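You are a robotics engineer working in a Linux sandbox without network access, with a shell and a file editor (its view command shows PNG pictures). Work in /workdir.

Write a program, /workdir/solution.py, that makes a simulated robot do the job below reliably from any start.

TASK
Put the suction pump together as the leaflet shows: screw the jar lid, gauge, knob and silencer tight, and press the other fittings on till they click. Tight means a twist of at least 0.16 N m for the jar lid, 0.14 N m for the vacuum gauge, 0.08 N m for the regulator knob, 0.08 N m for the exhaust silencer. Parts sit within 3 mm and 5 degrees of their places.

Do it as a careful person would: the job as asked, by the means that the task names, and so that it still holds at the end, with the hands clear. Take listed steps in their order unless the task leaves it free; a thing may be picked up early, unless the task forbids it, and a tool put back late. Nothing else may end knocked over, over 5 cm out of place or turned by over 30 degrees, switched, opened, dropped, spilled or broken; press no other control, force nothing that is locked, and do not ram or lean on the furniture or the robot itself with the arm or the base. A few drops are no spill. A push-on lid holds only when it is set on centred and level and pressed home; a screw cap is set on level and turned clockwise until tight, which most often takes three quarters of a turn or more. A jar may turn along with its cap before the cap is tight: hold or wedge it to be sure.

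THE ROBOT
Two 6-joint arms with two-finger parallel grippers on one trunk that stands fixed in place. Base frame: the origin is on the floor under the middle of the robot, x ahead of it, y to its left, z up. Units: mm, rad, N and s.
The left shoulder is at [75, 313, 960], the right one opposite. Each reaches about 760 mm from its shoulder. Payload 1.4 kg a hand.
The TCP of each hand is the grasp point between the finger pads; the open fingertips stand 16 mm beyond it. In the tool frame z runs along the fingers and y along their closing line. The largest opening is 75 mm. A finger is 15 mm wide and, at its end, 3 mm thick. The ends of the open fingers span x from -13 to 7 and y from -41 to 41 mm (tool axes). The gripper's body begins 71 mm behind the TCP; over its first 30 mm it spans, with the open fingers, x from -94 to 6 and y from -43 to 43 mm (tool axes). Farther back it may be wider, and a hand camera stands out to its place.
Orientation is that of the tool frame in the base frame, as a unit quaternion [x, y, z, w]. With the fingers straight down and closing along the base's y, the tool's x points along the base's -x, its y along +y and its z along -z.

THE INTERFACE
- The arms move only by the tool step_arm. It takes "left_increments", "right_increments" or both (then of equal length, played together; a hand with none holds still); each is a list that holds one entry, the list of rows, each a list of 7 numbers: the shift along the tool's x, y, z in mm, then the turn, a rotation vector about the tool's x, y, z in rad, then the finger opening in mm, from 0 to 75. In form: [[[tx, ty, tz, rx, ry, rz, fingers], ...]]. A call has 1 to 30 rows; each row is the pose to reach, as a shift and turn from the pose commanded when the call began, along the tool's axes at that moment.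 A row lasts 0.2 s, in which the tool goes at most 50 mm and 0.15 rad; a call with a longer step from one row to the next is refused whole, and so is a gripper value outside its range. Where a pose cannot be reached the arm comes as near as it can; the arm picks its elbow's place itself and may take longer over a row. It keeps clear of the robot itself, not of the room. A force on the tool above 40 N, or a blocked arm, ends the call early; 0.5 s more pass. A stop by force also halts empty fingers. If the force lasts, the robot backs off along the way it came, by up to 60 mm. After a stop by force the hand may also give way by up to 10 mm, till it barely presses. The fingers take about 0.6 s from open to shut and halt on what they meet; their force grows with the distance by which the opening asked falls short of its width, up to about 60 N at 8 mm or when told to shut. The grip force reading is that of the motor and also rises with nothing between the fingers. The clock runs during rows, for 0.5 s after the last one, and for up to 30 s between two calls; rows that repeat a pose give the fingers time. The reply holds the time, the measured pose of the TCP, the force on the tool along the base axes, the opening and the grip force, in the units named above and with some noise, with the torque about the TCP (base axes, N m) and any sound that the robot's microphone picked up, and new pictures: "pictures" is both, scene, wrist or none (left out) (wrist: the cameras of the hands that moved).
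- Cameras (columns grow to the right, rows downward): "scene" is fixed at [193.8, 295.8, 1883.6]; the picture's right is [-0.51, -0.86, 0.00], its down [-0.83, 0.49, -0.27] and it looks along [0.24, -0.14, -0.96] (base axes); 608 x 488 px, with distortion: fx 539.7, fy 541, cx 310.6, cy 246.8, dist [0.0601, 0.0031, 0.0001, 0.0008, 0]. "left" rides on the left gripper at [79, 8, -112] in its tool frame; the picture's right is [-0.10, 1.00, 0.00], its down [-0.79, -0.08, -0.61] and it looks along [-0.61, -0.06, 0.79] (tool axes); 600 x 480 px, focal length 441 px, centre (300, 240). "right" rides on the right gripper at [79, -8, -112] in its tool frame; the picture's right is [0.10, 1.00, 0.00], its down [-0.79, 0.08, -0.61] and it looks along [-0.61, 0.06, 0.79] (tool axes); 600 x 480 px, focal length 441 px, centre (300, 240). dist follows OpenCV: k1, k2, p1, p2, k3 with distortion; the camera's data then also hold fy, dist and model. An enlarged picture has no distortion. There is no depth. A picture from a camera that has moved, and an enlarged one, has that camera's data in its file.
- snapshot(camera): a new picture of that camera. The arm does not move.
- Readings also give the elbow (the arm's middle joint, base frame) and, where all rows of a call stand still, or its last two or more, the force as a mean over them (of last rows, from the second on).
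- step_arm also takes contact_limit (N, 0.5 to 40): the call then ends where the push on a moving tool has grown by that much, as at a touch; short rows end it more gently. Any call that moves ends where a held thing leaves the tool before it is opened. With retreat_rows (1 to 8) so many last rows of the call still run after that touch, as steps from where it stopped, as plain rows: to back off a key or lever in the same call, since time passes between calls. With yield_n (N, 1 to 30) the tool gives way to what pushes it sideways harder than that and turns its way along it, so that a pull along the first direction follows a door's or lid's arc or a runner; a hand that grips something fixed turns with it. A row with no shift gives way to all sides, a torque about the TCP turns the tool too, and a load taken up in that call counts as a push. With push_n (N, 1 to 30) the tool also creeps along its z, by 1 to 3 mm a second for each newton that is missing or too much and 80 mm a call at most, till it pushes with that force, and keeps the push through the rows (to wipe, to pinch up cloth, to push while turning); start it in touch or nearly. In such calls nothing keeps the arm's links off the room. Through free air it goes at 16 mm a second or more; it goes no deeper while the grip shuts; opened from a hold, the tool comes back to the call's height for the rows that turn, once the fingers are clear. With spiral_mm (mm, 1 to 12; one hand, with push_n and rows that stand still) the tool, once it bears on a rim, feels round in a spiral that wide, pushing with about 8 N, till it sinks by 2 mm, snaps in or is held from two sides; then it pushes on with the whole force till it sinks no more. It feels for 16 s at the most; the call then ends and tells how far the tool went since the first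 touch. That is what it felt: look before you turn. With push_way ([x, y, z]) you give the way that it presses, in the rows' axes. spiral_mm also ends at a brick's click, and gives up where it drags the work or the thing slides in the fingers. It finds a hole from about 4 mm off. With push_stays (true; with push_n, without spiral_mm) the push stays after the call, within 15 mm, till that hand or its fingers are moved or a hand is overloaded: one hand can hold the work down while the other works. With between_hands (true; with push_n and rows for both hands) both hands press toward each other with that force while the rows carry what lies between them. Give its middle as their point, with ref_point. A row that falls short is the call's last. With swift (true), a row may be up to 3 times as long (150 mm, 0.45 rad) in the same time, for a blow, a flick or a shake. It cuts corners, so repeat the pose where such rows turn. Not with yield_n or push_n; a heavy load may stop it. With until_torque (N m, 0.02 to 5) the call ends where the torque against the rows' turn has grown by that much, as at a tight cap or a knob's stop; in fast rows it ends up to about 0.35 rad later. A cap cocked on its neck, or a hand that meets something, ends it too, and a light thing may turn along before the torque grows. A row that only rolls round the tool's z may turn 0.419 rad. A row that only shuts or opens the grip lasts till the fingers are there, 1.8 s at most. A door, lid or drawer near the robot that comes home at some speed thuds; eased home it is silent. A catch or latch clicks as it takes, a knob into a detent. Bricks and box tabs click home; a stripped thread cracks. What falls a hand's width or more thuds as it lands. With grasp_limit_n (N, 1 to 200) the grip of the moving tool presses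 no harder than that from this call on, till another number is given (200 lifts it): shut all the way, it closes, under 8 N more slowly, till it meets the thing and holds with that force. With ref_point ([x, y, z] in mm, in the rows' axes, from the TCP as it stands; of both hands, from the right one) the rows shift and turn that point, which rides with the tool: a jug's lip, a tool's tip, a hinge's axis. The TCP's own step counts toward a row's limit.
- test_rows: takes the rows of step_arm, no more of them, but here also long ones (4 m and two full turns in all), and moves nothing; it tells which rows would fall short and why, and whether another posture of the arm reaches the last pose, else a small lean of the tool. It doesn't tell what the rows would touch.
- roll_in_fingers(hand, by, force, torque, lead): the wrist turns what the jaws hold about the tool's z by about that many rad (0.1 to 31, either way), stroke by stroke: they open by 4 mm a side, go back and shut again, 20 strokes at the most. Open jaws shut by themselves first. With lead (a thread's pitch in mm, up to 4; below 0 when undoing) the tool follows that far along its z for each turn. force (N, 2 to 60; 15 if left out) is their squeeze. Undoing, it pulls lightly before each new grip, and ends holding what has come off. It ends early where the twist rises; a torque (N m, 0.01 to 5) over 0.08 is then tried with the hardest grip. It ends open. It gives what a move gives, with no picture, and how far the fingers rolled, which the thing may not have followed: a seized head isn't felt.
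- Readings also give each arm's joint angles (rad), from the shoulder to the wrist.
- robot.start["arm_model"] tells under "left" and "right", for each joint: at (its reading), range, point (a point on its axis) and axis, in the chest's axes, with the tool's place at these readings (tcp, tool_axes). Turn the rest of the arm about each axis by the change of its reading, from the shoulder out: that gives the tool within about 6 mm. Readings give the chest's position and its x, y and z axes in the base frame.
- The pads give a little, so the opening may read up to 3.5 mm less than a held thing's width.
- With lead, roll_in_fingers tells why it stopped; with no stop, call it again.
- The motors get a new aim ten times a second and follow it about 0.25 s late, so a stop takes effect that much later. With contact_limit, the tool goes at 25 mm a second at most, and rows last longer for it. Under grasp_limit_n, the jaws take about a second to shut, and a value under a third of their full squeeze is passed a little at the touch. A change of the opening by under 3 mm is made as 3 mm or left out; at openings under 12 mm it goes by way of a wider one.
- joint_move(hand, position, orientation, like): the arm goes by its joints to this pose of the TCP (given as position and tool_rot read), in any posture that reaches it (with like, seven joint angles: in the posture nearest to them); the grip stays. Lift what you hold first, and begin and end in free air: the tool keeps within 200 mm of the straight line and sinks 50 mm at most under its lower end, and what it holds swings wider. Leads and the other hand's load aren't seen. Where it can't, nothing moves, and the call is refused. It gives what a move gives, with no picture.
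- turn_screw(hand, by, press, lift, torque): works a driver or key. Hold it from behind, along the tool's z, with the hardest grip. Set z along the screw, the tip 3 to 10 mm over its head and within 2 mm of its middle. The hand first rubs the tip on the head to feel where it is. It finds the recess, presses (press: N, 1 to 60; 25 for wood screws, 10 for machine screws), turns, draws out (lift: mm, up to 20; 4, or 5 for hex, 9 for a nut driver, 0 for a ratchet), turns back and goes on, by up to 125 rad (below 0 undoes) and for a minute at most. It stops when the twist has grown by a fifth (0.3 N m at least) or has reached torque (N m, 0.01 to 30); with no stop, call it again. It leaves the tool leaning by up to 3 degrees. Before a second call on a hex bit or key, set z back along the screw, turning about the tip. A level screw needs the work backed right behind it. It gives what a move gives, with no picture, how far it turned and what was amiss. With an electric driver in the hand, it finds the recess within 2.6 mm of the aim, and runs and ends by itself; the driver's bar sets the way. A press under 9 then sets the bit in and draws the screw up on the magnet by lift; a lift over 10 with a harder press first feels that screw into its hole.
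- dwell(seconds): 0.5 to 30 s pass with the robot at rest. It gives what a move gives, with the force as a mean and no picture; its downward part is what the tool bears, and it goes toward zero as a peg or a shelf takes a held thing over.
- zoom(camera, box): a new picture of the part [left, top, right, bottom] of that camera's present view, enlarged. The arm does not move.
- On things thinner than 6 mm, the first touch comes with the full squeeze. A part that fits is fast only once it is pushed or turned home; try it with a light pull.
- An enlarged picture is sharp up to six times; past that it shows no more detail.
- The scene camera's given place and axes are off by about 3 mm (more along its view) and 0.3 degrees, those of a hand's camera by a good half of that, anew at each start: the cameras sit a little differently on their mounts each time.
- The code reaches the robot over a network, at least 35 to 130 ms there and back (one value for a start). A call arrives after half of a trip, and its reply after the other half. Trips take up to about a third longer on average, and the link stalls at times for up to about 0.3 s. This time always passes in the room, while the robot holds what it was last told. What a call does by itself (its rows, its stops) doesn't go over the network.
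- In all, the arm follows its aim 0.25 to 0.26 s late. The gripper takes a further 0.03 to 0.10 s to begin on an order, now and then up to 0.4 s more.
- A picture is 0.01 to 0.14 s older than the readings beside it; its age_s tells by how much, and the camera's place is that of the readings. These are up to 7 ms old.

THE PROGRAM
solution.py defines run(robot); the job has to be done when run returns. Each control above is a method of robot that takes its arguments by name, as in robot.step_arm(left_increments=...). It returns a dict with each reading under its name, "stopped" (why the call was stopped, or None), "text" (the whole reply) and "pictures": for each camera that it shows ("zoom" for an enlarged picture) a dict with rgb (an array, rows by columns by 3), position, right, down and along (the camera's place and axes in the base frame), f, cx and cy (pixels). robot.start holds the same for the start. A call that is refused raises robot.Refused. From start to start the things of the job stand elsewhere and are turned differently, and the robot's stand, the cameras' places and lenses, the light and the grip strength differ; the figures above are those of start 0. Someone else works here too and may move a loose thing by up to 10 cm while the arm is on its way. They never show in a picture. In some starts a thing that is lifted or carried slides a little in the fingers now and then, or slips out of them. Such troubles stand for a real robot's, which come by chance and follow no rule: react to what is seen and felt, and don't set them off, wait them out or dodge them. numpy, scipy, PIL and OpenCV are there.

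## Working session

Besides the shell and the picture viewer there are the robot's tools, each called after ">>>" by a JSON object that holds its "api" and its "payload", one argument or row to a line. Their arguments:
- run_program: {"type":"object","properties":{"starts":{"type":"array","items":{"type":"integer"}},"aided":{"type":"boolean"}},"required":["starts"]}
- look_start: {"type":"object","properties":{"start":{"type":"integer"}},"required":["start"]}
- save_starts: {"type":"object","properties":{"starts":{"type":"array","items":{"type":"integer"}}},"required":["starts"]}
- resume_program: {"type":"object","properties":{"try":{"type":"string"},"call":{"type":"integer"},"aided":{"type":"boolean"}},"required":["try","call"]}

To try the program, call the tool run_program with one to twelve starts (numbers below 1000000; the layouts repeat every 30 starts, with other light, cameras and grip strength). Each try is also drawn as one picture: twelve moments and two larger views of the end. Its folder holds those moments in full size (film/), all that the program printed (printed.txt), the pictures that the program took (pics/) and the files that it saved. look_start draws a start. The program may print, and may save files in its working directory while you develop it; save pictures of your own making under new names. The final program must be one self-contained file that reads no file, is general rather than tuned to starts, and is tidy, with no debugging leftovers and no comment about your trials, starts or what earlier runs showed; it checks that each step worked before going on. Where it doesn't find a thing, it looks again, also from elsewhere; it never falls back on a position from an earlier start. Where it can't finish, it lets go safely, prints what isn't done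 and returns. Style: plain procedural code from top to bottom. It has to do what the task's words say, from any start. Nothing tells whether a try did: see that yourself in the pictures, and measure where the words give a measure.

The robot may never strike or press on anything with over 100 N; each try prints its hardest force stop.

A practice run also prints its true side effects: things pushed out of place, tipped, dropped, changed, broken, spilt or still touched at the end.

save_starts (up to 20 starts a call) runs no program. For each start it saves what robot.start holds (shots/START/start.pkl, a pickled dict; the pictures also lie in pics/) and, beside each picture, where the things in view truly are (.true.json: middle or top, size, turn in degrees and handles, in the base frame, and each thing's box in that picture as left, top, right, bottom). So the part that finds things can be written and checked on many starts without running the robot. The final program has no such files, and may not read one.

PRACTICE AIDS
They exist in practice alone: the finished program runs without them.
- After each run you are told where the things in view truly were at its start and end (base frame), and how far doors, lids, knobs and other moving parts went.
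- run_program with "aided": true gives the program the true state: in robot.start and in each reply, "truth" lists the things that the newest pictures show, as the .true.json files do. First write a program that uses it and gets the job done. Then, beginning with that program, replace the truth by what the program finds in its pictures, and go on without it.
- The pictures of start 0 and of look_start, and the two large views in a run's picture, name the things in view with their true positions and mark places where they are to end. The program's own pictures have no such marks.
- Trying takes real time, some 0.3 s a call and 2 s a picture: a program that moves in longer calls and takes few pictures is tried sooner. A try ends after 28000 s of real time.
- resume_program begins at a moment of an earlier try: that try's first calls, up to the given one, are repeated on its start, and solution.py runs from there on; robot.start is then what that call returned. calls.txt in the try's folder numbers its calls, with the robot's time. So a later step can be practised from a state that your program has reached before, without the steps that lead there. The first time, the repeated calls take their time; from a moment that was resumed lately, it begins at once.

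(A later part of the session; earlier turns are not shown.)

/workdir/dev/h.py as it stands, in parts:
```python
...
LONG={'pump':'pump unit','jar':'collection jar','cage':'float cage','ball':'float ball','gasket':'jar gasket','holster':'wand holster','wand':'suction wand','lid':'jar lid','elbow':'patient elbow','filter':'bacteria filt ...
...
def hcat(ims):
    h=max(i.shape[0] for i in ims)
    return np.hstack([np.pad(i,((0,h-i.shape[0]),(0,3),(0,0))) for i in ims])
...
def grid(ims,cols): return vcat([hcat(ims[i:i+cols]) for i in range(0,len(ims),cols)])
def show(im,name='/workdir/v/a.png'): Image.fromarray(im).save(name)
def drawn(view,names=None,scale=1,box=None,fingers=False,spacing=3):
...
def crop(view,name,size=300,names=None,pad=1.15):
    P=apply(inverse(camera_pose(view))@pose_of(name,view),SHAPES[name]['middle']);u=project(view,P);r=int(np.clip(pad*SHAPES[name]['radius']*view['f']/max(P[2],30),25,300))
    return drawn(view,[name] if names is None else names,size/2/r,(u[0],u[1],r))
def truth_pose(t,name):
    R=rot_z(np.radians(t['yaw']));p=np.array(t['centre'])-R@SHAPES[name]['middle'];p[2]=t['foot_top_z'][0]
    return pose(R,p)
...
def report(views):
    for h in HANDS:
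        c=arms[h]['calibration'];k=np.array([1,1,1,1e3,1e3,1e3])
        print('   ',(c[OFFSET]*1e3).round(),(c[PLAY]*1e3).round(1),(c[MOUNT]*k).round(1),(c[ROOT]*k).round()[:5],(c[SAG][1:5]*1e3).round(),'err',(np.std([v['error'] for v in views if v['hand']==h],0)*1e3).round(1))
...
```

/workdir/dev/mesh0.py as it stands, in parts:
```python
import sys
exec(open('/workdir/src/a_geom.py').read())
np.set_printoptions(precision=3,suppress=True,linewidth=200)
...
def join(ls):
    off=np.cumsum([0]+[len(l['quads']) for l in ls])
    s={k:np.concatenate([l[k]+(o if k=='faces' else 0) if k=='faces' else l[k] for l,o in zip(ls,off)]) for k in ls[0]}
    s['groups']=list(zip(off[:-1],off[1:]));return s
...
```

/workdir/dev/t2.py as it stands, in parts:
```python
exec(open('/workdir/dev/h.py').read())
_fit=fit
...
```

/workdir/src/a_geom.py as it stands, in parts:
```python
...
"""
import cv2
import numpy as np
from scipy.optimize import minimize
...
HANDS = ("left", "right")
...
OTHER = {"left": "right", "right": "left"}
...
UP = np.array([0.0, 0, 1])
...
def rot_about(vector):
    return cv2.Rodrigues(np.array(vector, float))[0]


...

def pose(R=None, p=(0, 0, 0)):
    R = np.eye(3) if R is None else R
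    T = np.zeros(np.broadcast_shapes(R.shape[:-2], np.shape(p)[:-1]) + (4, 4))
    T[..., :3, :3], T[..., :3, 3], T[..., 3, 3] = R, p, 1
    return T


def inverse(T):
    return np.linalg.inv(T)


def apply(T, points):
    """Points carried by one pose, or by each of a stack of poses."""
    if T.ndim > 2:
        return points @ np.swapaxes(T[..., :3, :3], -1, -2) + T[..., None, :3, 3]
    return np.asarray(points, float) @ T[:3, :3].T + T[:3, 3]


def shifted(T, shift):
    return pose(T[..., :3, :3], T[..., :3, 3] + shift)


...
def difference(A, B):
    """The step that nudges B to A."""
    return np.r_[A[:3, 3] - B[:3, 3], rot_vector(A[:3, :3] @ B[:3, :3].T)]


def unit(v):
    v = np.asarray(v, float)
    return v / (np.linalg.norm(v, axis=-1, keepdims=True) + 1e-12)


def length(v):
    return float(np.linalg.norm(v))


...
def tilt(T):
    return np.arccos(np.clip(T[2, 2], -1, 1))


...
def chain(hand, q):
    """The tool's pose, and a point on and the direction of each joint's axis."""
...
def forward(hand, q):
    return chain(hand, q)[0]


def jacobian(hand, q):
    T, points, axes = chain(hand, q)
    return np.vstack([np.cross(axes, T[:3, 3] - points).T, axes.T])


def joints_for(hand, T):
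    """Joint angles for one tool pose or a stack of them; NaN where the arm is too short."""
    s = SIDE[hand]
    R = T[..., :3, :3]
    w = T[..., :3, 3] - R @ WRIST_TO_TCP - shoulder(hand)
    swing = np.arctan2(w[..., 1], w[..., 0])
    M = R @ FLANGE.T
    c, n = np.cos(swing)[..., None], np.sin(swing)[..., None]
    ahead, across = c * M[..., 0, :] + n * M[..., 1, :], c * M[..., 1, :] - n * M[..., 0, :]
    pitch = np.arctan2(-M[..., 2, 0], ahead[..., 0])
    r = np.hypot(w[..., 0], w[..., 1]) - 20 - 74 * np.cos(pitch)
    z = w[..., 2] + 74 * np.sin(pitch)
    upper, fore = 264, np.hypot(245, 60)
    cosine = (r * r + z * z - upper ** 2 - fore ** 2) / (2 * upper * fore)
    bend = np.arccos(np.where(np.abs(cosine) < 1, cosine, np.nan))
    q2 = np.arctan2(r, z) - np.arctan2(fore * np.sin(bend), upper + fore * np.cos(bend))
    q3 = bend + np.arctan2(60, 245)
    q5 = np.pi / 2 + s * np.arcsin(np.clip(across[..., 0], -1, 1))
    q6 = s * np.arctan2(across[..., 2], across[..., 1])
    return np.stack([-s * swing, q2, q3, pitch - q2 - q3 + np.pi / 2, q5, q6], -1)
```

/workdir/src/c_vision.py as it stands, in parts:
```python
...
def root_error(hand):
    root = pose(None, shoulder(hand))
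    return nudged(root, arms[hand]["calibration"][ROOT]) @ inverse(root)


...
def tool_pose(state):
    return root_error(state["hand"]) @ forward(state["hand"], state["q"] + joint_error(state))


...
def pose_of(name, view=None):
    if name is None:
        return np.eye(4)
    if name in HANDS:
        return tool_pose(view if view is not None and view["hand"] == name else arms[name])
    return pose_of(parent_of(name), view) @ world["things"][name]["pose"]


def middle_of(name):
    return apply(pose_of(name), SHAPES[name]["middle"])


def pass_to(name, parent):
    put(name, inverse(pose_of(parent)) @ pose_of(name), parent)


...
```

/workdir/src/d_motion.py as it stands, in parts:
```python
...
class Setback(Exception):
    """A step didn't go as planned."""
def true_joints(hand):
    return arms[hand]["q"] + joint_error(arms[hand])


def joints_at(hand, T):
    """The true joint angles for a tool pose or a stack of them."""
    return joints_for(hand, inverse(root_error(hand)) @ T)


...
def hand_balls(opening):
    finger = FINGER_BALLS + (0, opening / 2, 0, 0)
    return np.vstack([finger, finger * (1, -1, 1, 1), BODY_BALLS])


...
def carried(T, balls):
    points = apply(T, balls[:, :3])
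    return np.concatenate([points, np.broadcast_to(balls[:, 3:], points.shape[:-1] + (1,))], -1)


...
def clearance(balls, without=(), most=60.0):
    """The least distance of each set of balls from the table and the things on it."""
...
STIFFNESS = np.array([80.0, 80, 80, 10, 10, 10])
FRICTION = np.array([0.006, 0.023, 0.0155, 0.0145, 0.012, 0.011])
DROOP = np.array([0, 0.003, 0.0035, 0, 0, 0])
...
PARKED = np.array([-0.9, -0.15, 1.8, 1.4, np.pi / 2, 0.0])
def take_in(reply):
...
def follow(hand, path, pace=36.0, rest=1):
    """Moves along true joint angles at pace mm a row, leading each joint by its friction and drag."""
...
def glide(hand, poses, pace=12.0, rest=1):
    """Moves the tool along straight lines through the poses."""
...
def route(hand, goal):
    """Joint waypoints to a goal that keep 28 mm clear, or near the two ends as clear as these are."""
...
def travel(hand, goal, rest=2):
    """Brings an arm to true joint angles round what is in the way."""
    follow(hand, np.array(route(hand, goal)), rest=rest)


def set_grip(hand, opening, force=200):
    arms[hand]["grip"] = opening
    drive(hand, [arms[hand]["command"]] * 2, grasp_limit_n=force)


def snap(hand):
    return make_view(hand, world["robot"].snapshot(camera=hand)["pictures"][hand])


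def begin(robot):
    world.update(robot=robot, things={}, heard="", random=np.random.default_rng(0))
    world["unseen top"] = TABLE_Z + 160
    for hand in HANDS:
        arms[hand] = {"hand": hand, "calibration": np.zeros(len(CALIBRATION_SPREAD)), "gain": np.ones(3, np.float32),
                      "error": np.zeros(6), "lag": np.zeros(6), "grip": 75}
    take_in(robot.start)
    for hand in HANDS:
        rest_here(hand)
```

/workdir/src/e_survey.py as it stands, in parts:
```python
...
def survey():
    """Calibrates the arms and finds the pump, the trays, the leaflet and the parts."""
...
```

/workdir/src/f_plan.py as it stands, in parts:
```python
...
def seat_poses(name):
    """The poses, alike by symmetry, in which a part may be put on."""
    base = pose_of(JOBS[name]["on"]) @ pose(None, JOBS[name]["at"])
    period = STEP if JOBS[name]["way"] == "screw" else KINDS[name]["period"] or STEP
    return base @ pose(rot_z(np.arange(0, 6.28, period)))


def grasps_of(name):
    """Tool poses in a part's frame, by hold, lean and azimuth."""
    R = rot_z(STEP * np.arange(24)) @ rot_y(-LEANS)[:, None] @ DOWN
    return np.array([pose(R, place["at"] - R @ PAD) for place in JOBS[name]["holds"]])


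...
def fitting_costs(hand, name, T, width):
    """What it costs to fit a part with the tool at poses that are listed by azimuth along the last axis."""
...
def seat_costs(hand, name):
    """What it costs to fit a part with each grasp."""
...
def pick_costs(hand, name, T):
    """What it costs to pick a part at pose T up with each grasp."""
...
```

```bash
cd /workdir && cat > src/g_hands.py <<'EOF'

# ---------------------------------------------------------------- fine moves

LANDING = np.array([0.002, 0.004, 0.004, 0.003, 0.003, 0.003])
IN_HAND = (3, 0.5, 3, 0.03, 0.08, 0.05)
SEATED = (1, 1, 3, 0.01, 0.01, 0.05)


def look(hand, spreads, blurs=MEDIUM):
    """Fits things to a new picture, and corrects the arm's pose by where the pump and the trays show in it."""
    view = snap(hand)
    anchors = {name: SETTLED if name in LANDMARKS else FIXED for name in LANDMARKS + tuple(world["fitted"])}
    before = {name: world["things"][name]["pose"] for name in spreads}
    support = fit([view], {**anchors, **spreads}, blurs)
    for name, old in before.items():
        if not KINDS[name]["period"]:
            T = world["things"][name]["pose"]
            T[:3, :3] = swing(old[:3, 2], T[:3, 2]) @ old[:3, :3]
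    arms[hand]["error"] = view["error"]
    return view, support


def trim(hand, goal, point, weights):
    """Brings the tool nearer to a goal pose with as few joints as will do, judging the miss at a point by weights."""
    arm = arms[hand]
    offset = pose(None, apply(inverse(goal), point))
    for _ in range(4):
        here = tool_pose(arm)
        miss = weights @ difference(goal @ offset, here @ offset)
        effects = weights @ jacobian_at(hand, apply(here, offset[:3, 3]))
        options = [(miss @ miss - 0.25, None)]
        for count in (1, 2, 3, 4):
            for joints in map(list, combinations(range(6), count)):
                step = np.zeros(6)
                step[joints] = np.linalg.lstsq(effects[:, joints], miss, rcond=None)[0]
                options.append((((effects @ step - miss) ** 2).sum() + ((effects * LANDING)[:, joints] ** 2).sum() / 2, step))
        step = min(options, key=lambda option: option[0])[1]
        if step is None:
            return
        step_joints(hand, step)


def step_joints(hand, step, rows=3):
    """Turns some joints by a little, while friction holds the others."""
    arm = arms[hand]
    drive(hand, [arm["q"] + step + np.sign(step) * FRICTION - DROOP + arm["load"]] * rows)


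def jacobian_at(hand, point):
    _, hinges, axes = chain(hand, true_joints(hand))
    return np.vstack([np.cross(axes, point - apply(root_error(hand), hinges)).T, axes.T])


def bear(hand, point, force, rows=4):
    """Makes the arm, where it is, push on a point with a force."""
    arm = arms[hand]
    arm["load"] = jacobian_at(hand, point)[:3].T @ force / 1000 / STIFFNESS
    goal = arm["q"] - DROOP + arm["load"]
    drive(hand, np.vstack([np.linspace(arm["command"], goal, rows)[1:], goal]))


# ---------------------------------------------------------------- picking up


def backed(T, distance=40):
    return T @ pose(None, (0, 0, -distance))


def choose_grasp(name):
    costs = np.array([pick_costs(hand, name, pose_of(name)) + seat_costs(hand, name) for hand in HANDS])
    if costs.min() == np.inf:
        raise Setback(f"no grasp suits the {name}")
    k, *index = np.unravel_index(costs.argmin(), costs.shape)
    return HANDS[k], tuple(index)


def roomy_opening(T, name, width):
    """The widest useful opening at which the fingers keep clear of other things."""
    openings = np.minimum(width + np.array([26, 20, 15, 10]), 75)
    gaps = [clearance(carried(shifted(T, 9 * UP), hand_balls(opening)), [name], 5) for opening in openings]
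    return float(openings[np.argmax(gaps)])


def clear_away(hand):
    if length(true_joints(hand) - PARKED) > 0.3:
        travel(hand, PARKED, rest=0)


def pick(name):
    hand, index = choose_grasp(name)
    grasp, place = grasps_of(name)[index], JOBS[name]["holds"][index[0]]
    clear_away(OTHER[hand])
    arms[hand]["grip"] = roomy_opening(pose_of(name) @ grasp, name, place["width"])
    travel(hand, joints_at(hand, backed(pose_of(name) @ grasp)))
    look(hand, {name: RESTING}, WIDE)
    goal = pose_of(name) @ grasp
    glide(hand, [backed(goal, 30), shifted(goal, 2 * UP)])
    trim(hand, goal, apply(goal, PAD), np.diag([0.8, 0.8, 0.8, 15, 15, 15]))
    set_grip(hand, 0, JOBS[name]["squeeze"])
    if not -5 < arms[hand]["opening"] - place["width"] < 2.5:
        raise Setback(f"the {name} isn't in the fingers as it should be")
    pass_to(name, hand)
    T = world["things"][name]["pose"]
    T[1, 3] -= apply(T, place["at"])[1]
    glide(hand, [shifted(tool_pose(arms[hand]), 50 * UP)], rest=0)
    return hand


# ---------------------------------------------------------------- putting on


def best_seat(hand, name):
    """Which of a held part's seat poses suits the arm best, or None."""
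    held, width = world["things"][name]["pose"], arms[hand]["opening"]
    if name == "ball":
        grasps = grasps_of(name)[0]
        costs = fitting_costs(hand, name, seat_poses(name)[0] @ grasps, width)
        R = grasps[np.unravel_index(costs.argmin(), costs.shape)][:3, :3].T
        put(name, pose(R, apply(held, SHAPES[name]["middle"]) - R @ SHAPES[name]["middle"]), hand)
        return 0 if costs.min() < np.inf else None
    costs = fitting_costs(hand, name, seat_poses(name) @ inverse(held), width)
    return costs.argmin() if costs.min() < np.inf else None


def tool_over(name, seat, height):
    return shifted(seat_poses(name)[seat], height * UP) @ inverse(world["things"][name]["pose"])


def height_of(name):
    return pose_of(name)[2, 3] - seat_poses(name)[0][2, 3]


def line_up(hand, name, seat):
    """Holds a part just over its seat, then lets it down into the lead-in by the shoulder alone."""
    entry = JOBS[name]["entry"]
    glide(hand, [tool_over(name, seat, entry + 16), tool_over(name, seat, entry + 7)], rest=2)
    look(hand, {name: IN_HAND}, MEDIUM)
    mouth = seat_poses(name)[seat][:3, 3] + entry * UP
    arc = jacobian_at(hand, mouth)[:3, 1]
    weights = np.diag([1.5, 1.5, 0.01, 25, 25, 50 if KINDS[name]["period"] else 1])
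    weights[:2, 2] = -1.5 * arc[:2] / arc[2]
    goal = shifted(tool_over(name, seat, entry), arc / arc[2] * (height_of(name) - entry))
    weights[2, 2] = 0.3
    trim(hand, goal, pose_of(name)[:3, 3], weights)
    return arc


def let_go(hand, name):
    T = tool_pose(arms[hand])
    set_grip(hand, roomy_opening(T, name, arms[hand]["opening"]))
    glide(hand, [backed(T)], rest=2)
EOF
python - <<'EOF'
s=open('/workdir/src/a_geom.py').read()
s=s.replace("import cv2\n","from itertools import combinations\n\nimport cv2\n")
s=s.replace('''def pose(R=None''','''def swing(a, b):
    """The shortest turn from one direction to another."""
    return rot_about(unit(np.cross(a, b)) * np.arctan2(length(np.cross(a, b)), a @ b))


def pose(R=None''')
s=s.replace("    swing = np.arctan2","    bearing = np.arctan2").replace("np.cos(swing)[..., None], np.sin(swing)","np.cos(bearing)[..., None], np.sin(bearing)").replace("-s * swing","-s * bearing")
open('/workdir/src/a_geom.py','w').write(s)
s=open('/workdir/src/d_motion.py').read()
s=s.replace('''    follow(hand, np.array(route(hand, goal)), rest=rest)''','''    path = np.array(route(hand, goal))
    arms[hand]["error"] = np.zeros(6)
    follow(hand, path, rest=rest)''')
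s=s.replace('things={}, heard="",','things={}, fitted=[], heard="",')
open('/workdir/src/d_motion.py','w').write(s)
EOF
cat > dev/wrap.py <<'EOF'
"""dev wrapper: exec after h.py. Proxy logs all calls; checkpoints; diagnostics."""
import json,copy
class Proxy:
    def __init__(s,robot): s.r=robot;s.start=robot.start;s.Refused=robot.Refused;s.n=0;s.log=[];s.t=robot.start.get('t',0);s.real=0;s.truth={t['name']:t for t in robot.start.get('truth',[])}
    def __getattr__(s,name):
        def call(**kw):
            t0=time.time();s.n+=1
            r=getattr(s.r,name)(**kw);s.real+=time.time()-t0;s.t=r.get('t',s.t)
            for t in r.get('truth',[]): s.truth[t['name']]=t
            s.log.append((name,kw,{k:v for k,v in r.items() if k!='pictures'}))
            s.last=r
            return r
        return call
def say(*a): print('%4.0f #%d'%(world['robot'].t,world['robot'].n),*a,flush=True)
def state(): return copy.deepcopy(({k:v for k,v in world.items() if k not in('robot','views')},arms))
def checkpoint(tag):
    R=world['robot'];pickle.dump((state(),R.n,R.truth),open(f'cp_{tag}.pkl','wb'));say('checkpoint',tag)
def restore(robot,path):
    (w,a),n,truth=pickle.load(open(path,'rb'));world.update(w);arms.update(a);world['robot']=robot;robot.n=n;robot.truth={**truth,**robot.truth}
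LOOKS=[];MOVES=[]
def off_truth(n):
    tr=world['robot'].truth
    if LONG[n] not in tr or n not in world['things']: return ''
    ref=min(LANDMARKS,key=lambda l:length(middle_of(l)-middle_of(n)))
    if LONG[ref] not in tr: return ''
    t=tr[LONG[n]];G=truth_pose(tr[LONG[ref]],ref);G[2,3]=TABLE_Z;T=G@inverse(pose_of(ref))@pose_of(n)
    return 'd%s tilt %.0f/%s'%((apply(T,SHAPES[n]['middle'])-t['centre']).round(1),np.degrees(tilt(T)),t.get('tilt'))
_look=look
def look(hand,spreads,*a,**k):
    before=state()
    view,support=_look(hand,spreads,*a,**k)
    LOOKS.append(({**view,'image':view['image'].astype(np.float16)},before,state(),dict(spreads),copy.deepcopy(world['robot'].truth)))
    say('look%d'%(len(LOOKS)-1),hand[0],*['%s %.2f/%d %s'%(n,*support[n],off_truth(n)) for n in spreads],'pump %.2f/%d'%support['pump'],'e',(view['error']*1e3).round().astype(int))
    return view,support
_drive=drive
def drive(hand,commands,**o):
    a=arms[hand];q0=a['q'].copy();c0=a['command'].copy();h=len(world['heard'])
    try: _drive(hand,commands,**o)
    finally:
        MOVES.append(dict(n=world['robot'].n,hand=hand,q0=q0,c0=c0,q=a['q'].copy(),c=a['command'].copy(),load=a['load'].copy(),rows=len(commands),by=sys._getframe(1).f_code.co_name))
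        if len(world['heard'])>h: say('HEARD',world['heard'][h:])
_trim=trim
def trim(hand,goal,point,weights):
    o=pose(None,apply(inverse(goal),point));f=lambda:difference(goal@o,tool_pose(arms[hand])@o)[:3].round(1)
    a=f();n=world['robot'].n;_trim(hand,goal,point,weights);say('trim',a,'->',f(),world['robot'].n-n)
def dump():
    pickle.dump(LOOKS,open('looks.pkl','wb'));pickle.dump((MOVES,world['robot'].log),open('log.pkl','wb'))
EOF
cat > dev/lk.py <<'EOF'
"""lk.py RUN i j k: draw looks"""
exec(open('/workdir/dev/h.py').read())
L=pickle.load(open(glob.glob(f'/workdir/runs/{sys.argv[1]}*/looks.pkl')[0],'rb'));ims=[]
ids=list(map(int,sys.argv[2:]))
for i in ids:
    v,b,(w,a),sp,tr=L[i];world.clear();world.update(w);arms.update(a);v['image']=v['image'].astype(np.float32)
    ims.append(drawn(v,scale=1 if len(ids)<3 else 0.7)[:400 if len(ids)<3 else 280])
if os.path.exists('/workdir/v/a.png'): os.remove('/workdir/v/a.png')
show(grid(ims,3))
EOF
cat > solution.py <<'EOF'
exec(open('/workdir/dev/h.py').read());exec(open('/workdir/dev/wrap.py').read())
import traceback
def run(robot):
    robot=Proxy(robot)
    try:
        begin(robot);robot.snapshot(camera='scene')
        views=survey();report(views);say([n for n in PARTS if n not in world['things']])
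        checkpoint('survey')
        for name in ('jar','cage'):
            hand=pick(name);say('picked',name,arms[hand]['opening'])
            seat=best_seat(hand,name);entry=JOBS[name]['entry']
            travel(hand,joints_at(hand,tool_over(name,seat,entry+25)))
            look(hand,{name:IN_HAND},WIDE)
            arc=line_up(hand,name,seat)
            step_joints(hand,np.eye(6)[1]*(entry-5-height_of(name))/arc[2])
            say('in',height_of(name),(pose_of(name)[:3,3]-seat_poses(name)[seat][:3,3]).round(1))
            glide(hand,[tool_over(name,seat,-8)],8)
            say('down',(pose_of(name)[:3,3]-seat_poses(name)[seat][:3,3]).round(1))
            look(hand,{name:IN_HAND},MEDIUM)
            for f in (8,16):
                bear(hand,pose_of(name)[:3,3],-f*UP);say('push',f,(pose_of(name)[:3,3]-seat_poses(name)[seat][:3,3]).round(1),arms[hand]['force'])
            print(robot.last['text'])
            bear(hand,pose_of(name)[:3,3],0*UP)
            pass_to(name,JOBS[name]['on']);let_go(hand,name)
            look(hand,{name:SEATED});say('seated',world['things'][name]['pose'][:3,3],robot.truth[LONG[name]])
            world['fitted'].append(name);checkpoint(name)
    except Exception: print(traceback.format_exc()[-900:])
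    dump()
EOF
```

```text
(no output)
```

>>> {"api": "run_program", "payload": {
  "starts": [2],
  "aided": true
}}

```text
start 2: the program ran to its end; ended at 231 s after 117 calls; force stops 0; side effects: su cage is still touched; picture: runs/016_start2/film.png
truly, at the start (base frame, mm): pump unit middle [493.0, -3.0, 799.0], turned -87.0 degrees; collection jar middle [477.0, 376.0, 794.0], turned -99.0 degrees; float cage middle [591.0, 189.0, 764.0], turned 2.0 degrees; float ball middle [393.0, 211.0, 753.0], turned -89.0 degrees; jar gasket middle [391.0, 296.0, 756.0], turned -89.0 degrees; wand holster middle [572.0, 285.0, 783.0], turned 10.0 degrees; suction wand middle [486.0, -383.0, 813.0], turned -92.0 degrees; jar lid middle [384.0, 376.0, 764.0], turned -89.0 degrees; patient elbow middle [296.0, 234.0, 757.0], turned -89.0 degrees; bacteria filter middle [509.0, -324.0, 763.0], turned 48.0 degrees; link pipe middle [302.0, -277.0, 752.0], turned 170.0 degrees; vacuum gauge middle [394.0, -295.0, 759.0], turned -92.0 degrees; regulator knob middle [434.0, -369.0, 758.0], turned 99.0 degrees; exhaust silencer middle [379.0, -237.0, 757.0], turned 94.0 degrees; carrying handle middle [453.0, -278.0, 752.0], turned -86.0 degrees; jar tray middle [396.0, 297.0, 752.0], turned -89.0 degrees
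truly, at the end (base frame, mm): pump unit middle [493.0, -3.0, 799.0], turned -87.0 degrees; collection jar middle [489.0, 85.0, 810.0], turned -86.0 degrees; float cage middle [491.0, 83.0, 912.0], turned -11.0 degrees; jar gasket middle [391.0, 296.0, 756.0], turned -89.0 degrees; suction wand middle [486.0, -383.0, 813.0], turned -92.0 degrees; jar lid middle [384.0, 376.0, 764.0], turned -89.0 degrees; patient elbow middle [296.0, 234.0, 757.0], turned -89.0 degrees; bacteria filter middle [509.0, -324.0, 763.0], turned 48.0 degrees; link pipe middle [302.0, -277.0, 752.0], turned 170.0 degrees; vacuum gauge middle [394.0, -295.0, 759.0], turned -92.0 degrees; regulator knob middle [434.0, -369.0, 758.0], turned 99.0 degrees; exhaust silencer middle [379.0, -237.0, 757.0], turned 94.0 degrees; carrying handle middle [453.0, -278.0, 752.0], turned -86.0 degrees; suction pump leaflet middle [741.0, 43.0, 873.0], turned -93.0 degrees; jar tray middle [396.0, 297.0, 752.0], turned -89.0 degrees; fittings tray middle [389.0, -295.0, 762.0], turned -92.0 degrees
4 e [ 0  3  1 -3 -1  1]
 197 #94 look2 l jar 0.38/480 d[ 0.4 -1.   0.7] tilt 0/1 pump 0.64/232 e [ 0  2  1 -2  1  0]
 202 #98 trim [ 2.8  0.9 -0. ] -> [-0.8  0.8 -1. ] 4
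 204 #99 in 34.907856445342645 [-1.9  0.3 34.9]
 206 #100 down [ 1.  -1.3 -0.2]
 206 #101 look3 l jar 0.45/392 d[-0.2 -0.6  0.6] tilt 1/1 pump 0.65/273 e [ 0  1  0 -1  4 -1]
 208 #102 push 8 [0.7 0.6 0.7] [-0.2  0.4  6.4]
 209 #103 push 16 [ 0.3  0.3 -1.1] [ 0.4 -0.1 14.2]
t: 209.1
left_position: [488.4, 75.3, 841.4]
left_tool_rot: [-0.018, 0.993, -0.011, 0.117]
left_wrist_force: [0.4, -0.1, 14.2]
left_moment: [-0.21, -0.24, 0.0]
left_opening: 55.9
left_grip_force: 21.5
left_joint angles: [0.471, 0.866, 0.0, 1.126, 0.932, 1.66, 0.496]
left_elbow: [257.0, 199.9, 1131.0]
right_position: [185.2, -456.6, 1017.0]
right_tool_rot: [0.413, 0.91, -0.011, 0.038]
right_wrist_force: [1.1, -0.5, 1.3]
right_moment: [0.02, -0.03, -0.02]
right_opening: 74.7
right_grip_force: 0.1
right_joint angles: [-0.899, -0.164, 0.0, 1.819, 1.41, 1.555, -0.047]
right_elbow: [46.1, -282.1, 1220.0]
left joints allow a turn about the tool's z of: [2.618, -1.571]
chest position: [-0.2, 0.1, 960.0]
chest axes: [[1.0, 0.0, 0.0003], [0.0, 1.0, 0.0], [-0.0003, 0.0, 1.0]]
 214 #107 look4 l jar 0.46/428 d[ 0.7 -0.4  1. ] tilt 1/0 pump 0.65/277 e [-1  5  2 -5  0  1]
 214 #107 seated [-87.94   0.71  21.38] {'name': 'collection jar', 'centre': [488.0, 85.0, 810.0], 'size': [56.0, 56.0, 100.0], 'yaw': -86.0, 'tilt': 0, 'foot_top_z': [760.0, 860.0]}
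 214 #107 checkpoint jar
 218 #109 look5 l cage 0.56/275 d[-0.6  0.6  0.8] tilt 0/0 pump 0.54/196 e [ 0  1  1 -2  1 -2]
 224 #113 trim [ 0.8  1.  -4.3] -> [-0.4  0.  -0.2] 3
 228 #115 picked cage 22.6
 231 #117 look6 l cage 0.35/228 d[ 2.3 -2.4  7.8] tilt 20/1 pump 0.69/232 e [ 1  2  1 -1  0  0]
Traceback (most recent call last):
  File "solution.py", line 14, in run
    arc=line_up(hand,name,seat)
  File "/workdir/src/g_hands.py", line 136, in line_up
    glide(hand, [tool_over(name, seat, entry + 16), tool_over(name, seat, entry + 7)], rest=2)
    ~~~~~^^^^^^^^^^^^^^^^^^^^^^^^^^^^^^^^^^^^^^^^^^^^^^^^^^^^^^^^^^^^^^^^^^^^^^^^^^^^^^^^^^^^^
  File "/workdir/src/d_motion.py", line 207, in glide
    follow(hand, joints_at(hand, np.array(path)), pace, rest)
    ~~~~~~^^^^^^^^^^^^^^^^^^^^^^^^^^^^^^^^^^^^^^^^^^^^^^^^^^^
  File "/workdir/src/d_motion.py", line 183, in follow
    raise Setback(f"the way is out of the {hand} arm's reach")
<run_path>.Setback: the way is out of the left arm's reach
```

```bash
cd /workdir && head -8 runs/016_start2/printed.txt; python dev/lk.py 016 0 1 2 4 5 6
```

```text
    [-3.  8. -3. 74. -2. 40.] [-1.8 -0.8 -0.9 -0.3 -1.3 -1.9] [ 0.8 -0.3 -3.1 -2.3 -2.6  2.6] [ 11.  -1.  -7.   9. -11.] [2. 1. 4. 3.] err [2.8 1.3 1.7 3.1 2.2 2.2]
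    [ -1.  -2.  -4. -10.  16.  35.] [-2.6 -0.3 -1.1 -0.5 -1.9 -1.2] [ 1.4  1.6  0.6 -0.1 -2.9 -0.5] [-11.   1.  -4. -11.  -9.] [ 3.  1. -4.  1.] err [2.3 2.  1.4 2.3 2.  3. ]
 167 #81 []
 167 #81 checkpoint survey
 180 #83 look0 l jar 0.44/468 d[ 1.5 -1.1 -0.7] tilt 1/0 pump 0.00/0 e [ 1 -3 -1  5 -1  1]
 188 #88 trim [-1.4  1.3 -3. ] -> [-0.9 -0.1 -2.3] 4
 192 #90 picked jar 55.9
 195 #92 look1 l jar 0.39/479 d[-0.1 -0.7  1.2] tilt 0/1 pump 0.61/194 e [ 0  3  1 -3 -1  1]
```

View /workdir/v/a.png

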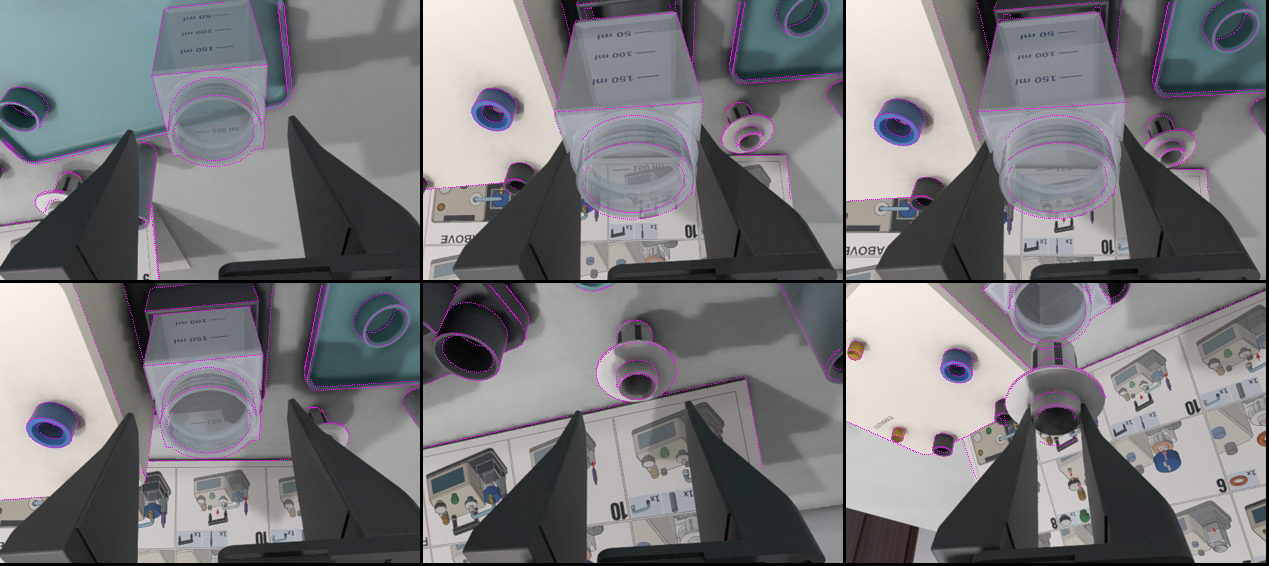

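```bash
cd /workdir && cat > dev/t3.py <<'EOF'
exec(open('/workdir/dev/h.py').read())
import copy
L=pickle.load(open(glob.glob(f'/workdir/runs/{sys.argv[1]}*/looks.pkl')[0],'rb'));ims=[]
v,(w,a),_,sp,tr=L[int(sys.argv[2])];v['image']=v['image'].astype(np.float32);n=list(sp)[0]
for b in ((1,),NARROW,MEDIUM):
    world.clear();world.update(copy.deepcopy(w));arms.update(copy.deepcopy(a));v['error']=np.zeros(6)
    s=fit([v],{**dict.fromkeys(LANDMARKS,SETTLED),n:sp[n] if len(b)>1 else FIXED},b);print(s[n],np.degrees(tilt(pose_of(n,v))),difference(world['things'][n]['pose'],w['things'][n]['pose']))
    ims.append(crop(v,n,400))
show(hcat(ims))
EOF
rm v/a.png; python dev/t3.py 016 6
```

```text
(np.float64(0.34421483849452844), 262) 0.85329280267522 [-0.01  0.   -0.    0.    0.   -0.  ]
(np.float64(0.539221624896992), 257) 1.6512050727169116 [-0.9   0.35 -0.95 -0.01 -0.01  0.  ]
(np.float64(0.5368827557762081), 258) 1.6794348448321539 [-0.89  0.36 -0.97 -0.01 -0.01 -0.  ]
```

View /workdir/v/a.png

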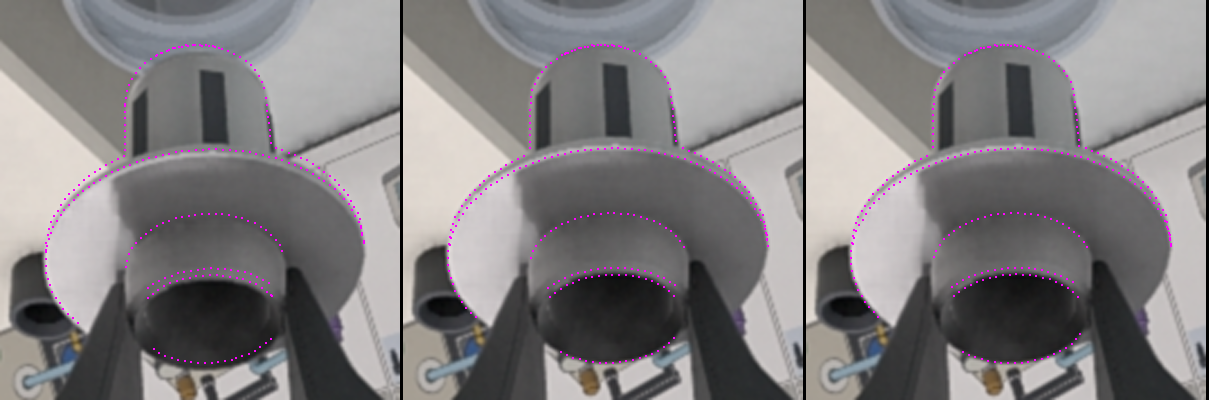

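```bash
cd /workdir && cat > dev/mv.py <<'EOF'
exec(open('/workdir/dev/h.py').read())
M,log=pickle.load(open(glob.glob(f'/workdir/runs/{sys.argv[1]}*/log.pkl')[0],'rb'))
f=lambda x:' '.join('%5d'%v for v in np.clip(np.rint(x*1e3),-999,999))
for m in M:
    if m['n']>=int(sys.argv[2]) and m['n']<=int(sys.argv[3]): print(m['n'],m['hand'][0],m['by'][:5],'dq',f(m['q']-m['q0']),' | c-q',f(m['c']-m['q']-m['load']),' q2,q3',m['q'][1:3].round(2))
EOF
python dev/mv.py 016 82 120
```

```text
82 l follo dq   722   721  -257  -534   -61  -319  | c-q    -7    24   -24    -7    -9     7  q2,q3 [0.55 1.56]
84 l follo dq     6    76    40  -124     0     0  | c-q     2    24     8    -9    -9    11  q2,q3 [0.63 1.6 ]
85 l step_ dq    -4     2     0     0     7     0  | c-q     4    26    -4     0    15    16  q2,q3 [0.63 1.6 ]
86 l step_ dq     0     0     0     0    -2     3  | c-q     0    26    -4     0     2    13  q2,q3 [0.63 1.6 ]
87 l step_ dq     0     0     0     0     0    -1  | c-q     0    26    -4     0     0     1  q2,q3 [0.63 1.6 ]
88 l step_ dq     0     0     0     0     0     0  | c-q     0    26    -4     0     0     0  q2,q3 [0.63 1.6 ]
89 l set_g dq     2     2     0     0     0     0  | c-q    -2    24    -4     0     0     0  q2,q3 [0.63 1.6 ]
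90 l follo dq     0   -51  -106   177    -2     0  | c-q    -3   -38   -22    11     1    -5  q2,q3 [0.58 1.5 ]
91 l follo dq   647   248  -550   312   135   836  | c-q    -1    24   -28    16    10     5  q2,q3 [0.83 0.95]
93 l follo dq   -10    14    51   -58     3    33  | c-q    -6    23    -1    -2    14    11  q2,q3 [0.84 1.  ]
95 l step_ dq     2    -2    -2    -7     6     7  | c-q    -2    -1    -1   -13    16    12  q2,q3 [0.84 1.  ]
96 l step_ dq     1     0     0     0     3    -7  | c-q    -1    -3    -3     0    13   -15  q2,q3 [0.84 1.  ]
97 l step_ dq     0     0     0     0    -2   -11  | c-q     0    -3    -3     0     2   -12  q2,q3 [0.84 1.  ]
98 l step_ dq     0     0     0    -1     2     4  | c-q     0    -3    -3     1    13    11  q2,q3 [0.84 1.  ]
99 l step_ dq    -1     7    16    -4    -3    -2  | c-q     1    39   -19     4     3     2  q2,q3 [0.85 1.01]
100 l follo dq     0    14   115  -143    -4    -2  | c-q    -9    33    20   -26   -12    26  q2,q3 [0.86 1.13]
102 l bear dq     1     0     0     2     2    -1  | c-q    -1    -3    -3    -2    -2     1  q2,q3 [0.86 1.13]
103 l bear dq     2     4     0    -2     0     0  | c-q    -2    -7    -4     2     0     0  q2,q3 [0.87 1.13]
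104 l bear dq     0    -7     0     3     0     0  | c-q     0     4    -4    -3     0     0  q2,q3 [0.86 1.13]
105 l set_g dq     0     0     0     0     0     0  | c-q     0     4    -4    -3     0     0  q2,q3 [0.86 1.13]
106 l follo dq     7   -42   -67   121     2     8  | c-q     7   -36   -17    11     6    11  q2,q3 [0.82 1.06]
108 l follo dq  -263    50    96  -361  -107  -563  | c-q    -5    27     3   -13   -10   -10  q2,q3 [0.87 1.16]
110 l follo dq     0   121   -85   -37     2     0  | c-q    -6    29   -25   -13    -8    -6  q2,q3 [0.99 1.07]
111 l step_ dq     0     2    14   -23     5     1  | c-q     0    -5    17   -17    13    -1  q2,q3 [0.99 1.08]
112 l step_ dq     1     0     0     0    -2    -8  | c-q    -1    -3    -4    19     2   -13  q2,q3 [0.99 1.08]
113 l step_ dq    -1     0     2     0     4     1  | c-q     1    -3    -6    19    14    17  q2,q3 [0.99 1.09]
114 l set_g dq     0    -2    -2     0     2     7  | c-q     1    -1    -4    19    12    10  q2,q3 [0.99 1.08]
115 l follo dq     0   -35  -112   164    -2    -1  | c-q    -4   -39   -20    13    -1    -5  q2,q3 [0.95 0.97]
116 l follo dq   272  -353   203   119    23    42  | c-q    -7    23     7    20     9   -13  q2,q3 [0.6  1.18]
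```

```bash
cd /workdir && cat > dev/mv.py <<'EOF'
exec(open('/workdir/dev/h.py').read())
M,log=pickle.load(open(glob.glob(f'/workdir/runs/{sys.argv[1]}*/log.pkl')[0],'rb'))
f=lambda x:' '.join('%4d'%v for v in np.clip(np.rint(x*1e3),-999,999))
n0=M[-1]['n']-max(i for i,l in enumerate(log) if l[0] in('step_arm','joint_move'))
for m in M:
    if m['n']>=int(sys.argv[2]) and m['n']<=int(sys.argv[3]):
        r=log[m['n']-n0][2];h=m['hand'];w=np.r_[np.array(r.get(h+'_mean force',r[h+'_wrist_force']))/1000,r[h+'_moment']]
        print(m['n'],h[0],m['by'][:4],'dq',f(m['q']-m['q0']),' | c-q',f(m['c']-m['q']),' | F',f(-jacobian(h,m['q']).T@w/STIFFNESS),(forward(h,m['q'])[:3,3]-r[h+'_position']).round(1))
EOF
python dev/mv.py 016 90 113; python - <<'EOF'
import pickle
M,log=pickle.load(open('/workdir/runs/016_start2/log.pkl','rb'))
print(log[98][1]);print(log[98][2]['text'][-700:]);print(log[98][2].keys())
EOF
```

```text
90 l foll dq    0  -51 -106  177   -2    0  | c-q   -3  -38  -22   11    1   -5  | F    2  -16  -12  -14   -3   -1 [-0.  -0.3  0.4]
91 l foll dq  647  248 -550  312  135  836  | c-q   -1   24  -28   16   10    5  | F    0  -19  -23 -121    0   13 [0.  0.1 0.6]
93 l foll dq  -10   14   51  -58    3   33  | c-q   -6   23   -1   -2   14   11  | F   -1    1    2   11    4    1 [-0.   0.2  0. ]
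95 l step dq    2   -2   -2   -7    6    7  | c-q   -2   -1   -1  -13   16   12  | F    0   -4   -2    2   -1    1 [ 0.2 -0.5  0.6]
96 l step dq    1    0    0    0    3   -7  | c-q   -1   -3   -3    0   13  -15  | F   -2    1    7   57    8  -11 [-0.2 -0.1  0.3]
97 l step dq    0    0    0    0   -2  -11  | c-q    0   -3   -3    0    2  -12  | F    1    2    9   72   -1  -10 [-0.3 -0.   0.2]
98 l step dq    0    0    0   -1    2    4  | c-q    0   -3   -3    1   13   11  | F    0    1    4   30    2   -1 [0.3 0.1 0.5]
99 l step dq   -1    7   16   -4   -3   -2  | c-q    1   39  -19    4    3    2  | F   -1    3    2    5    4    3 [-0.2  0.2  0. ]
100 l foll dq    0   14  115 -143   -4   -2  | c-q   -9   33   20  -26  -12   26  | F   -1   30   12  -29   -5   36 [-0.2 -0.3  0. ]
102 l bear dq    1    0    0    2    2   -1  | c-q   -1   42   21   -3    1    1  | F    1   38   21   14    3    1 [0.  0.6 0.3]
103 l bear dq    2    4    0   -2    0    0  | c-q   -2   83   46    0    6    1  | F    1   87   52   61   14   -7 [-0.2 -0.1  0.1]
104 l bear dq    0   -7    0    3    0    0  | c-q    0    4   -4   -3    0    0  | F    0   11    1  -38    0    7 [-0.2 -0.3 -0.1]
105 l set_ dq    0    0    0    0    0    0  | c-q    0    4   -4   -3    0    0  | F    1   -3   -7  -46   -3    6 [-0.   0.1 -0.1]
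106 l foll dq    7  -42  -67  121    2    8  | c-q    7  -36  -17   11    6   11  | F   -2   -9   -2   27    3   -1 [0.1 0.1 0. ]
108 l foll dq -263   50   96 -361 -107 -563  | c-q   -5   27    3  -13  -10  -10  | F    4   -2   -4  -28   -9   -6 [ 0.2 -0.   0.5]
110 l foll dq    0  121  -85  -37    2    0  | c-q   -6   29  -25  -13   -8   -6  | F   -3   -7  -15  -96    5   -2 [-0.4 -0.5 -0.3]
111 l step dq    0    2   14  -23    5    1  | c-q    0   -5   17  -17   13   -1  | F   -1    6    9   50    7   -1 [ 0.2  0.2 -0.1]
112 l step dq    1    0    0    0   -2   -8  | c-q   -1   -3   -4   19    2  -13  | F    0    4    7   43    1    4 [ 0.3 -0.4 -0.2]
113 l step dq   -1    0    2    0    4    1  | c-q    1   -3   -6   19   14   17  | F    0    0    3   26    2   -1 [-0.3  0.2 -0.7]
{'left_increments': [[[10.078608249517856, 0.9874323628848813, 20.94922228886321, -0.011599904156977774, 0.048476501288075485, 0.016250501708481108, 0.0], [10.078608249517856, 0.9874323628848813, 20.94922228886321, -0.011599904156977774, 0.048476501288075485, 0.016250501708481108, 0.0], [10.078608249517856, 0.9874323628848813, 20.94922228886321, -0.011599904156977774, 0.048476501288075485, 0.016250501708481108, 0.0]]]}
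-0.04, -0.09, 0.5]
left_moment: [-0.03, -0.03, -0.04]
left_opening: 55.9
left_grip_force: 22.3
left_joint angles: [0.468, 0.848, 0.0, 1.011, 1.075, 1.662, 0.499]
left_elbow: [254.8, 202.0, 1134.9]
right_position: [185.2, -456.6, 1017.0]
right_tool_rot: [0.413, 0.91, -0.011, 0.038]
right_wrist_force: [0.9, -0.3, 1.4]
right_mean force: [2.02, -1.36, 1.06]
right_moment: [0.0, -0.03, -0.02]
right_opening: 74.7
right_grip_force: 0.1
right_joint angles: [-0.899, -0.164, 0.0, 1.819, 1.41, 1.555, -0.047]
right_elbow: [46.1, -282.1, 1220.0]
left joints allow a turn about the tool's z of: [2.618, -1.571]
chest position: [-0.0, 0.1, 960.0]
chest axes: [[1.0, 0.0, 0.0], [0.0, 1.0, 0.0], [0.0, 0.0, 1.0]]
dict_keys(['stopped', 'text', 't', 'left_position', 'left_tool_rot', 'left_wrist_force', 'left_mean force', 'left_moment', 'left_opening', 'left_grip_force', 'left_joint angles', 'left_elbow', 'right_position', 'right_tool_rot', 'right_wrist_force', 'right_mean force', 'right_moment', 'right_opening', 'right_grip_force', 'right_joint angles', 'right_elbow', "left joints allow a turn about the tool's z of", 'chest position', 'chest axes', 'truth'])
```

```bash
cd /workdir && sed -n '1,3p;97,100p' runs/016_start2/calls.txt | cut -c1-150; cat > solution.py <<'EOF'
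exec(open('/workdir/dev/h.py').read());exec(open('/workdir/dev/wrap.py').read())
def run(robot):
    robot=Proxy(robot);restore(robot,'/workdir/runs/016_start2/cp_survey.pkl')
    M,log=pickle.load(open('/workdir/runs/016_start2/log.pkl','rb'))
    a=arms['left'];a['command']=[m for m in M if m['n']==98][0]['c'];a['grip']=0;take_in(robot.start)
    f=lambda x:' '.join('%4d'%v for v in np.clip(np.rint(x*1e3),-999,999))
    def go(j,d,rows=3,ramp=1):
        q=a['q'].copy();c=a['command']+np.eye(6)[j]*d/1e3
        drive('left',list(np.linspace(a['command'],c,ramp+1)[1:])+[c]*(rows-1));print(j+1,d,'dq',f(a['q']-q),'| c-q',f(a['command']-a['q']))
    go(1,-50);go(1,-10);go(1,-10);go(1,-10);go(1,-10);go(1,40);go(1,46);go(1,5);go(1,5);go(1,5);go(1,0,8)
    go(1,-100);go(1,40)
    for i in range(7): go(2,-6)
    for i in range(12): go(2,6)
EOF
```

```text
1 0.8 s joint_move
2 1.6 s joint_move
3 1.7 s snapshot
97 201.3 s step_arm
98 202.5 s step_arm
99 203.7 s step_arm
100 206.1 s step_arm
```

>>> {"api": "resume_program", "payload": {
  "try": "016_start2",
  "call": 98
}}

```text
start 2: the program ran to its end; ended at 242 s after 32 calls; force stops 0; side effects: su jar is still touched; picture: runs/017_start2/film.png
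truly, at the start (base frame, mm): pump unit middle [493.0, -3.0, 799.0], turned -87.0 degrees; collection jar middle [477.0, 376.0, 794.0], turned -99.0 degrees; float cage middle [591.0, 189.0, 764.0], turned 2.0 degrees; float ball middle [393.0, 211.0, 753.0], turned -89.0 degrees; jar gasket middle [391.0, 296.0, 756.0], turned -89.0 degrees; wand holster middle [572.0, 285.0, 783.0], turned 10.0 degrees; suction wand middle [486.0, -383.0, 813.0], turned -92.0 degrees; jar lid middle [384.0, 376.0, 764.0], turned -89.0 degrees; patient elbow middle [296.0, 234.0, 757.0], turned -89.0 degrees; bacteria filter middle [509.0, -324.0, 763.0], turned 48.0 degrees; link pipe middle [302.0, -277.0, 752.0], turned 170.0 degrees; vacuum gauge middle [394.0, -295.0, 759.0], turned -92.0 degrees; regulator knob middle [434.0, -369.0, 758.0], turned 99.0 degrees; exhaust silencer middle [379.0, -237.0, 757.0], turned 94.0 degrees; carrying handle middle [453.0, -278.0, 752.0], turned -86.0 degrees; jar tray middle [396.0, 297.0, 752.0], turned -89.0 degrees
truly, at the end (base frame, mm): pump unit middle [493.0, -3.0, 799.0], turned -87.0 degrees; collection jar middle [488.0, 86.0, 865.0], turned -85.0 degrees; float cage middle [591.0, 189.0, 764.0], turned 2.0 degrees; float ball middle [393.0, 211.0, 753.0], turned -89.0 degrees; jar gasket middle [391.0, 296.0, 756.0], turned -89.0 degrees; wand holster middle [572.0, 285.0, 783.0], turned 10.0 degrees; suction wand middle [486.0, -383.0, 813.0], turned -92.0 degrees; jar lid middle [384.0, 376.0, 764.0], turned -89.0 degrees; patient elbow middle [296.0, 234.0, 757.0], turned -89.0 degrees; bacteria filter middle [509.0, -324.0, 763.0], turned 48.0 degrees; link pipe middle [302.0, -277.0, 752.0], turned 170.0 degrees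; vacuum gauge middle [394.0, -295.0, 759.0], turned -92.0 degrees; regulator knob middle [434.0, -369.0, 758.0], turned 99.0 degrees; exhaust silencer middle [379.0, -237.0, 757.0], turned 94.0 degrees; carrying handle middle [453.0, -278.0, 752.0], turned -86.0 degrees; suction pump leaflet middle [741.0, 43.0, 873.0], turned -93.0 degrees
2 -50 dq   -1  -24    0    5    4    0 | c-q    1  -29   -3   -4    9   11
2 -10 dq    0   -2    3   -2    0    0 | c-q    1  -37   -6   -2    9   11
2 -10 dq    0   -9   -3    2    0    2 | c-q    1  -38   -3   -4    9    9
2 -10 dq    0   -1    2    0    0    0 | c-q    1  -47   -5   -4    9    9
2 -10 dq    0  -13   -2    2    0    0 | c-q    1  -44   -3   -6    9    9
2 40 dq    1    2    0   -2    0    0 | c-q    0   -6   -3   -4    9    9
2 46 dq    0    2    3   -4    0    0 | c-q    0   38   -6    0    9    9
2 5 dq    0   21    4   -1    0    0 | c-q    0   22  -10    1    9    9
2 5 dq    0    0    0    0    0    0 | c-q    0   27  -10    1    9    9
2 5 dq    0    3    0    0    0    0 | c-q    0   29  -10    1    9    9
2 0 dq    0    0    0    0    0    0 | c-q    0   29  -10    1    9    9
2 -100 dq   -1  -29   -7    5    0    0 | c-q    1  -42   -3   -4    9    9
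2 40 dq    0    0    2   -2    0    0 | c-q    1   -2   -5   -2    9    9
3 -6 dq   -2    0    0    0    0    0 | c-q    3   -2  -11   -2    9    9
3 -6 dq    3    0    0    0    0    0 | c-q    0   -2  -17   -2    9    9
3 -6 dq    0    0  -14   -2    1    0 | c-q    0   -2   -9    0    8    9
3 -6 dq   -1    0    0    0   -1    0 | c-q    1   -2  -15    0    9    9
3 -6 dq    0    0   -2    2    0    0 | c-q    1   -2  -19   -2    9    9
3 -6 dq    0   -2  -11   -2    0    0 | c-q    1    0  -14    0    9    9
3 -6 dq    0    0    0    0    0    0 | c-q    1    0  -20    0    9    9
3 6 dq    1    0    0    0    0    0 | c-q    0    0  -14    0    9    9
3 6 dq   -1    0    0    0    0    0 | c-q    1    0   -8    0    9    9
3 6 dq    0    2   -1    0    0    0 | c-q    1   -2   -1    0    9    9
3 6 dq    1    0    0    0    1    0 | c-q    0   -2    5    0    8    9
3 6 dq    0    0   17    2    0    0 | c-q    0   -2   -6   -2    8    9
3 6 dq    0    0    0    0    0    1 | c-q    0   -2    0   -2    8    8
3 6 dq    2    0    0    0   -1    0 | c-q   -2   -2    6   -2    9    8
3 6 dq    0    1    5    0    0    0 | c-q   -2   -3    7   -2    9    8
3 6 dq   -2   -1    4    0    0   -1 | c-q    0   -2    9   -2    9    9
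3 6 dq    0    1   -2    0    0    0 | c-q    0   -3   17   -2    9    9
3 6 dq    0    0    5    0    0    0 | c-q    0   -3   18   -2    9    9
3 6 dq    0    2   21    2    0    1 | c-q    0   -5    3   -4    9    8
```

```bash
cd /workdir && cat > solution.py <<'EOF'
exec(open('/workdir/dev/h.py').read());exec(open('/workdir/dev/wrap.py').read())
def run(robot):
    robot=Proxy(robot);restore(robot,'/workdir/runs/016_start2/cp_survey.pkl')
    M,log=pickle.load(open('/workdir/runs/016_start2/log.pkl','rb'))
    a=arms['left'];a['command']=[m for m in M if m['n']==98][0]['c'];a['grip']=0;take_in(robot.start)
    f=lambda x:' '.join('%4d'%v for v in np.clip(np.rint(x*1e3),-999,999))
    out=open('o.txt','w')
    B=a['command']+np.array([0,-.1,0,0,0,0]);A=B-np.array([.04,.1,.08,.06,.06,.06])
    def go(c,ramp,rest=2,tag=None):
        drive('left',list(np.linspace(a['command'],c,ramp+1)[1:])+[c]*rest)
        if tag: print(tag,f(a['command']-a['q']),robot.last['left_position'],file=out)
    for i in range(5): go(A,2,0);go(B,3,tag='same3')
    for i in range(4): go(A,2,0);go(B,1,tag='step ')
    for i in range(4): go(A,2,0);go(B,10,tag='slow ')
    for i in range(5): go(A,2,0);go(B+np.array([0,0,.006*(i+1),0,0,0]),3,tag='vary3')
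    go(a['q']-DROOP,1,tag='centre');c=a['command'].copy()
    for i in range(3): go(c,1,tag='still')
    for i in range(6): go(c+np.array([0,0,0,0,.002*(i%2),0]),1,tag='tiny')
    for i in range(3): r=robot.dwell(seconds=.5);print(r['left_position'],r['left_joint angles'],file=out)
EOF
```

```text
(no output)
```

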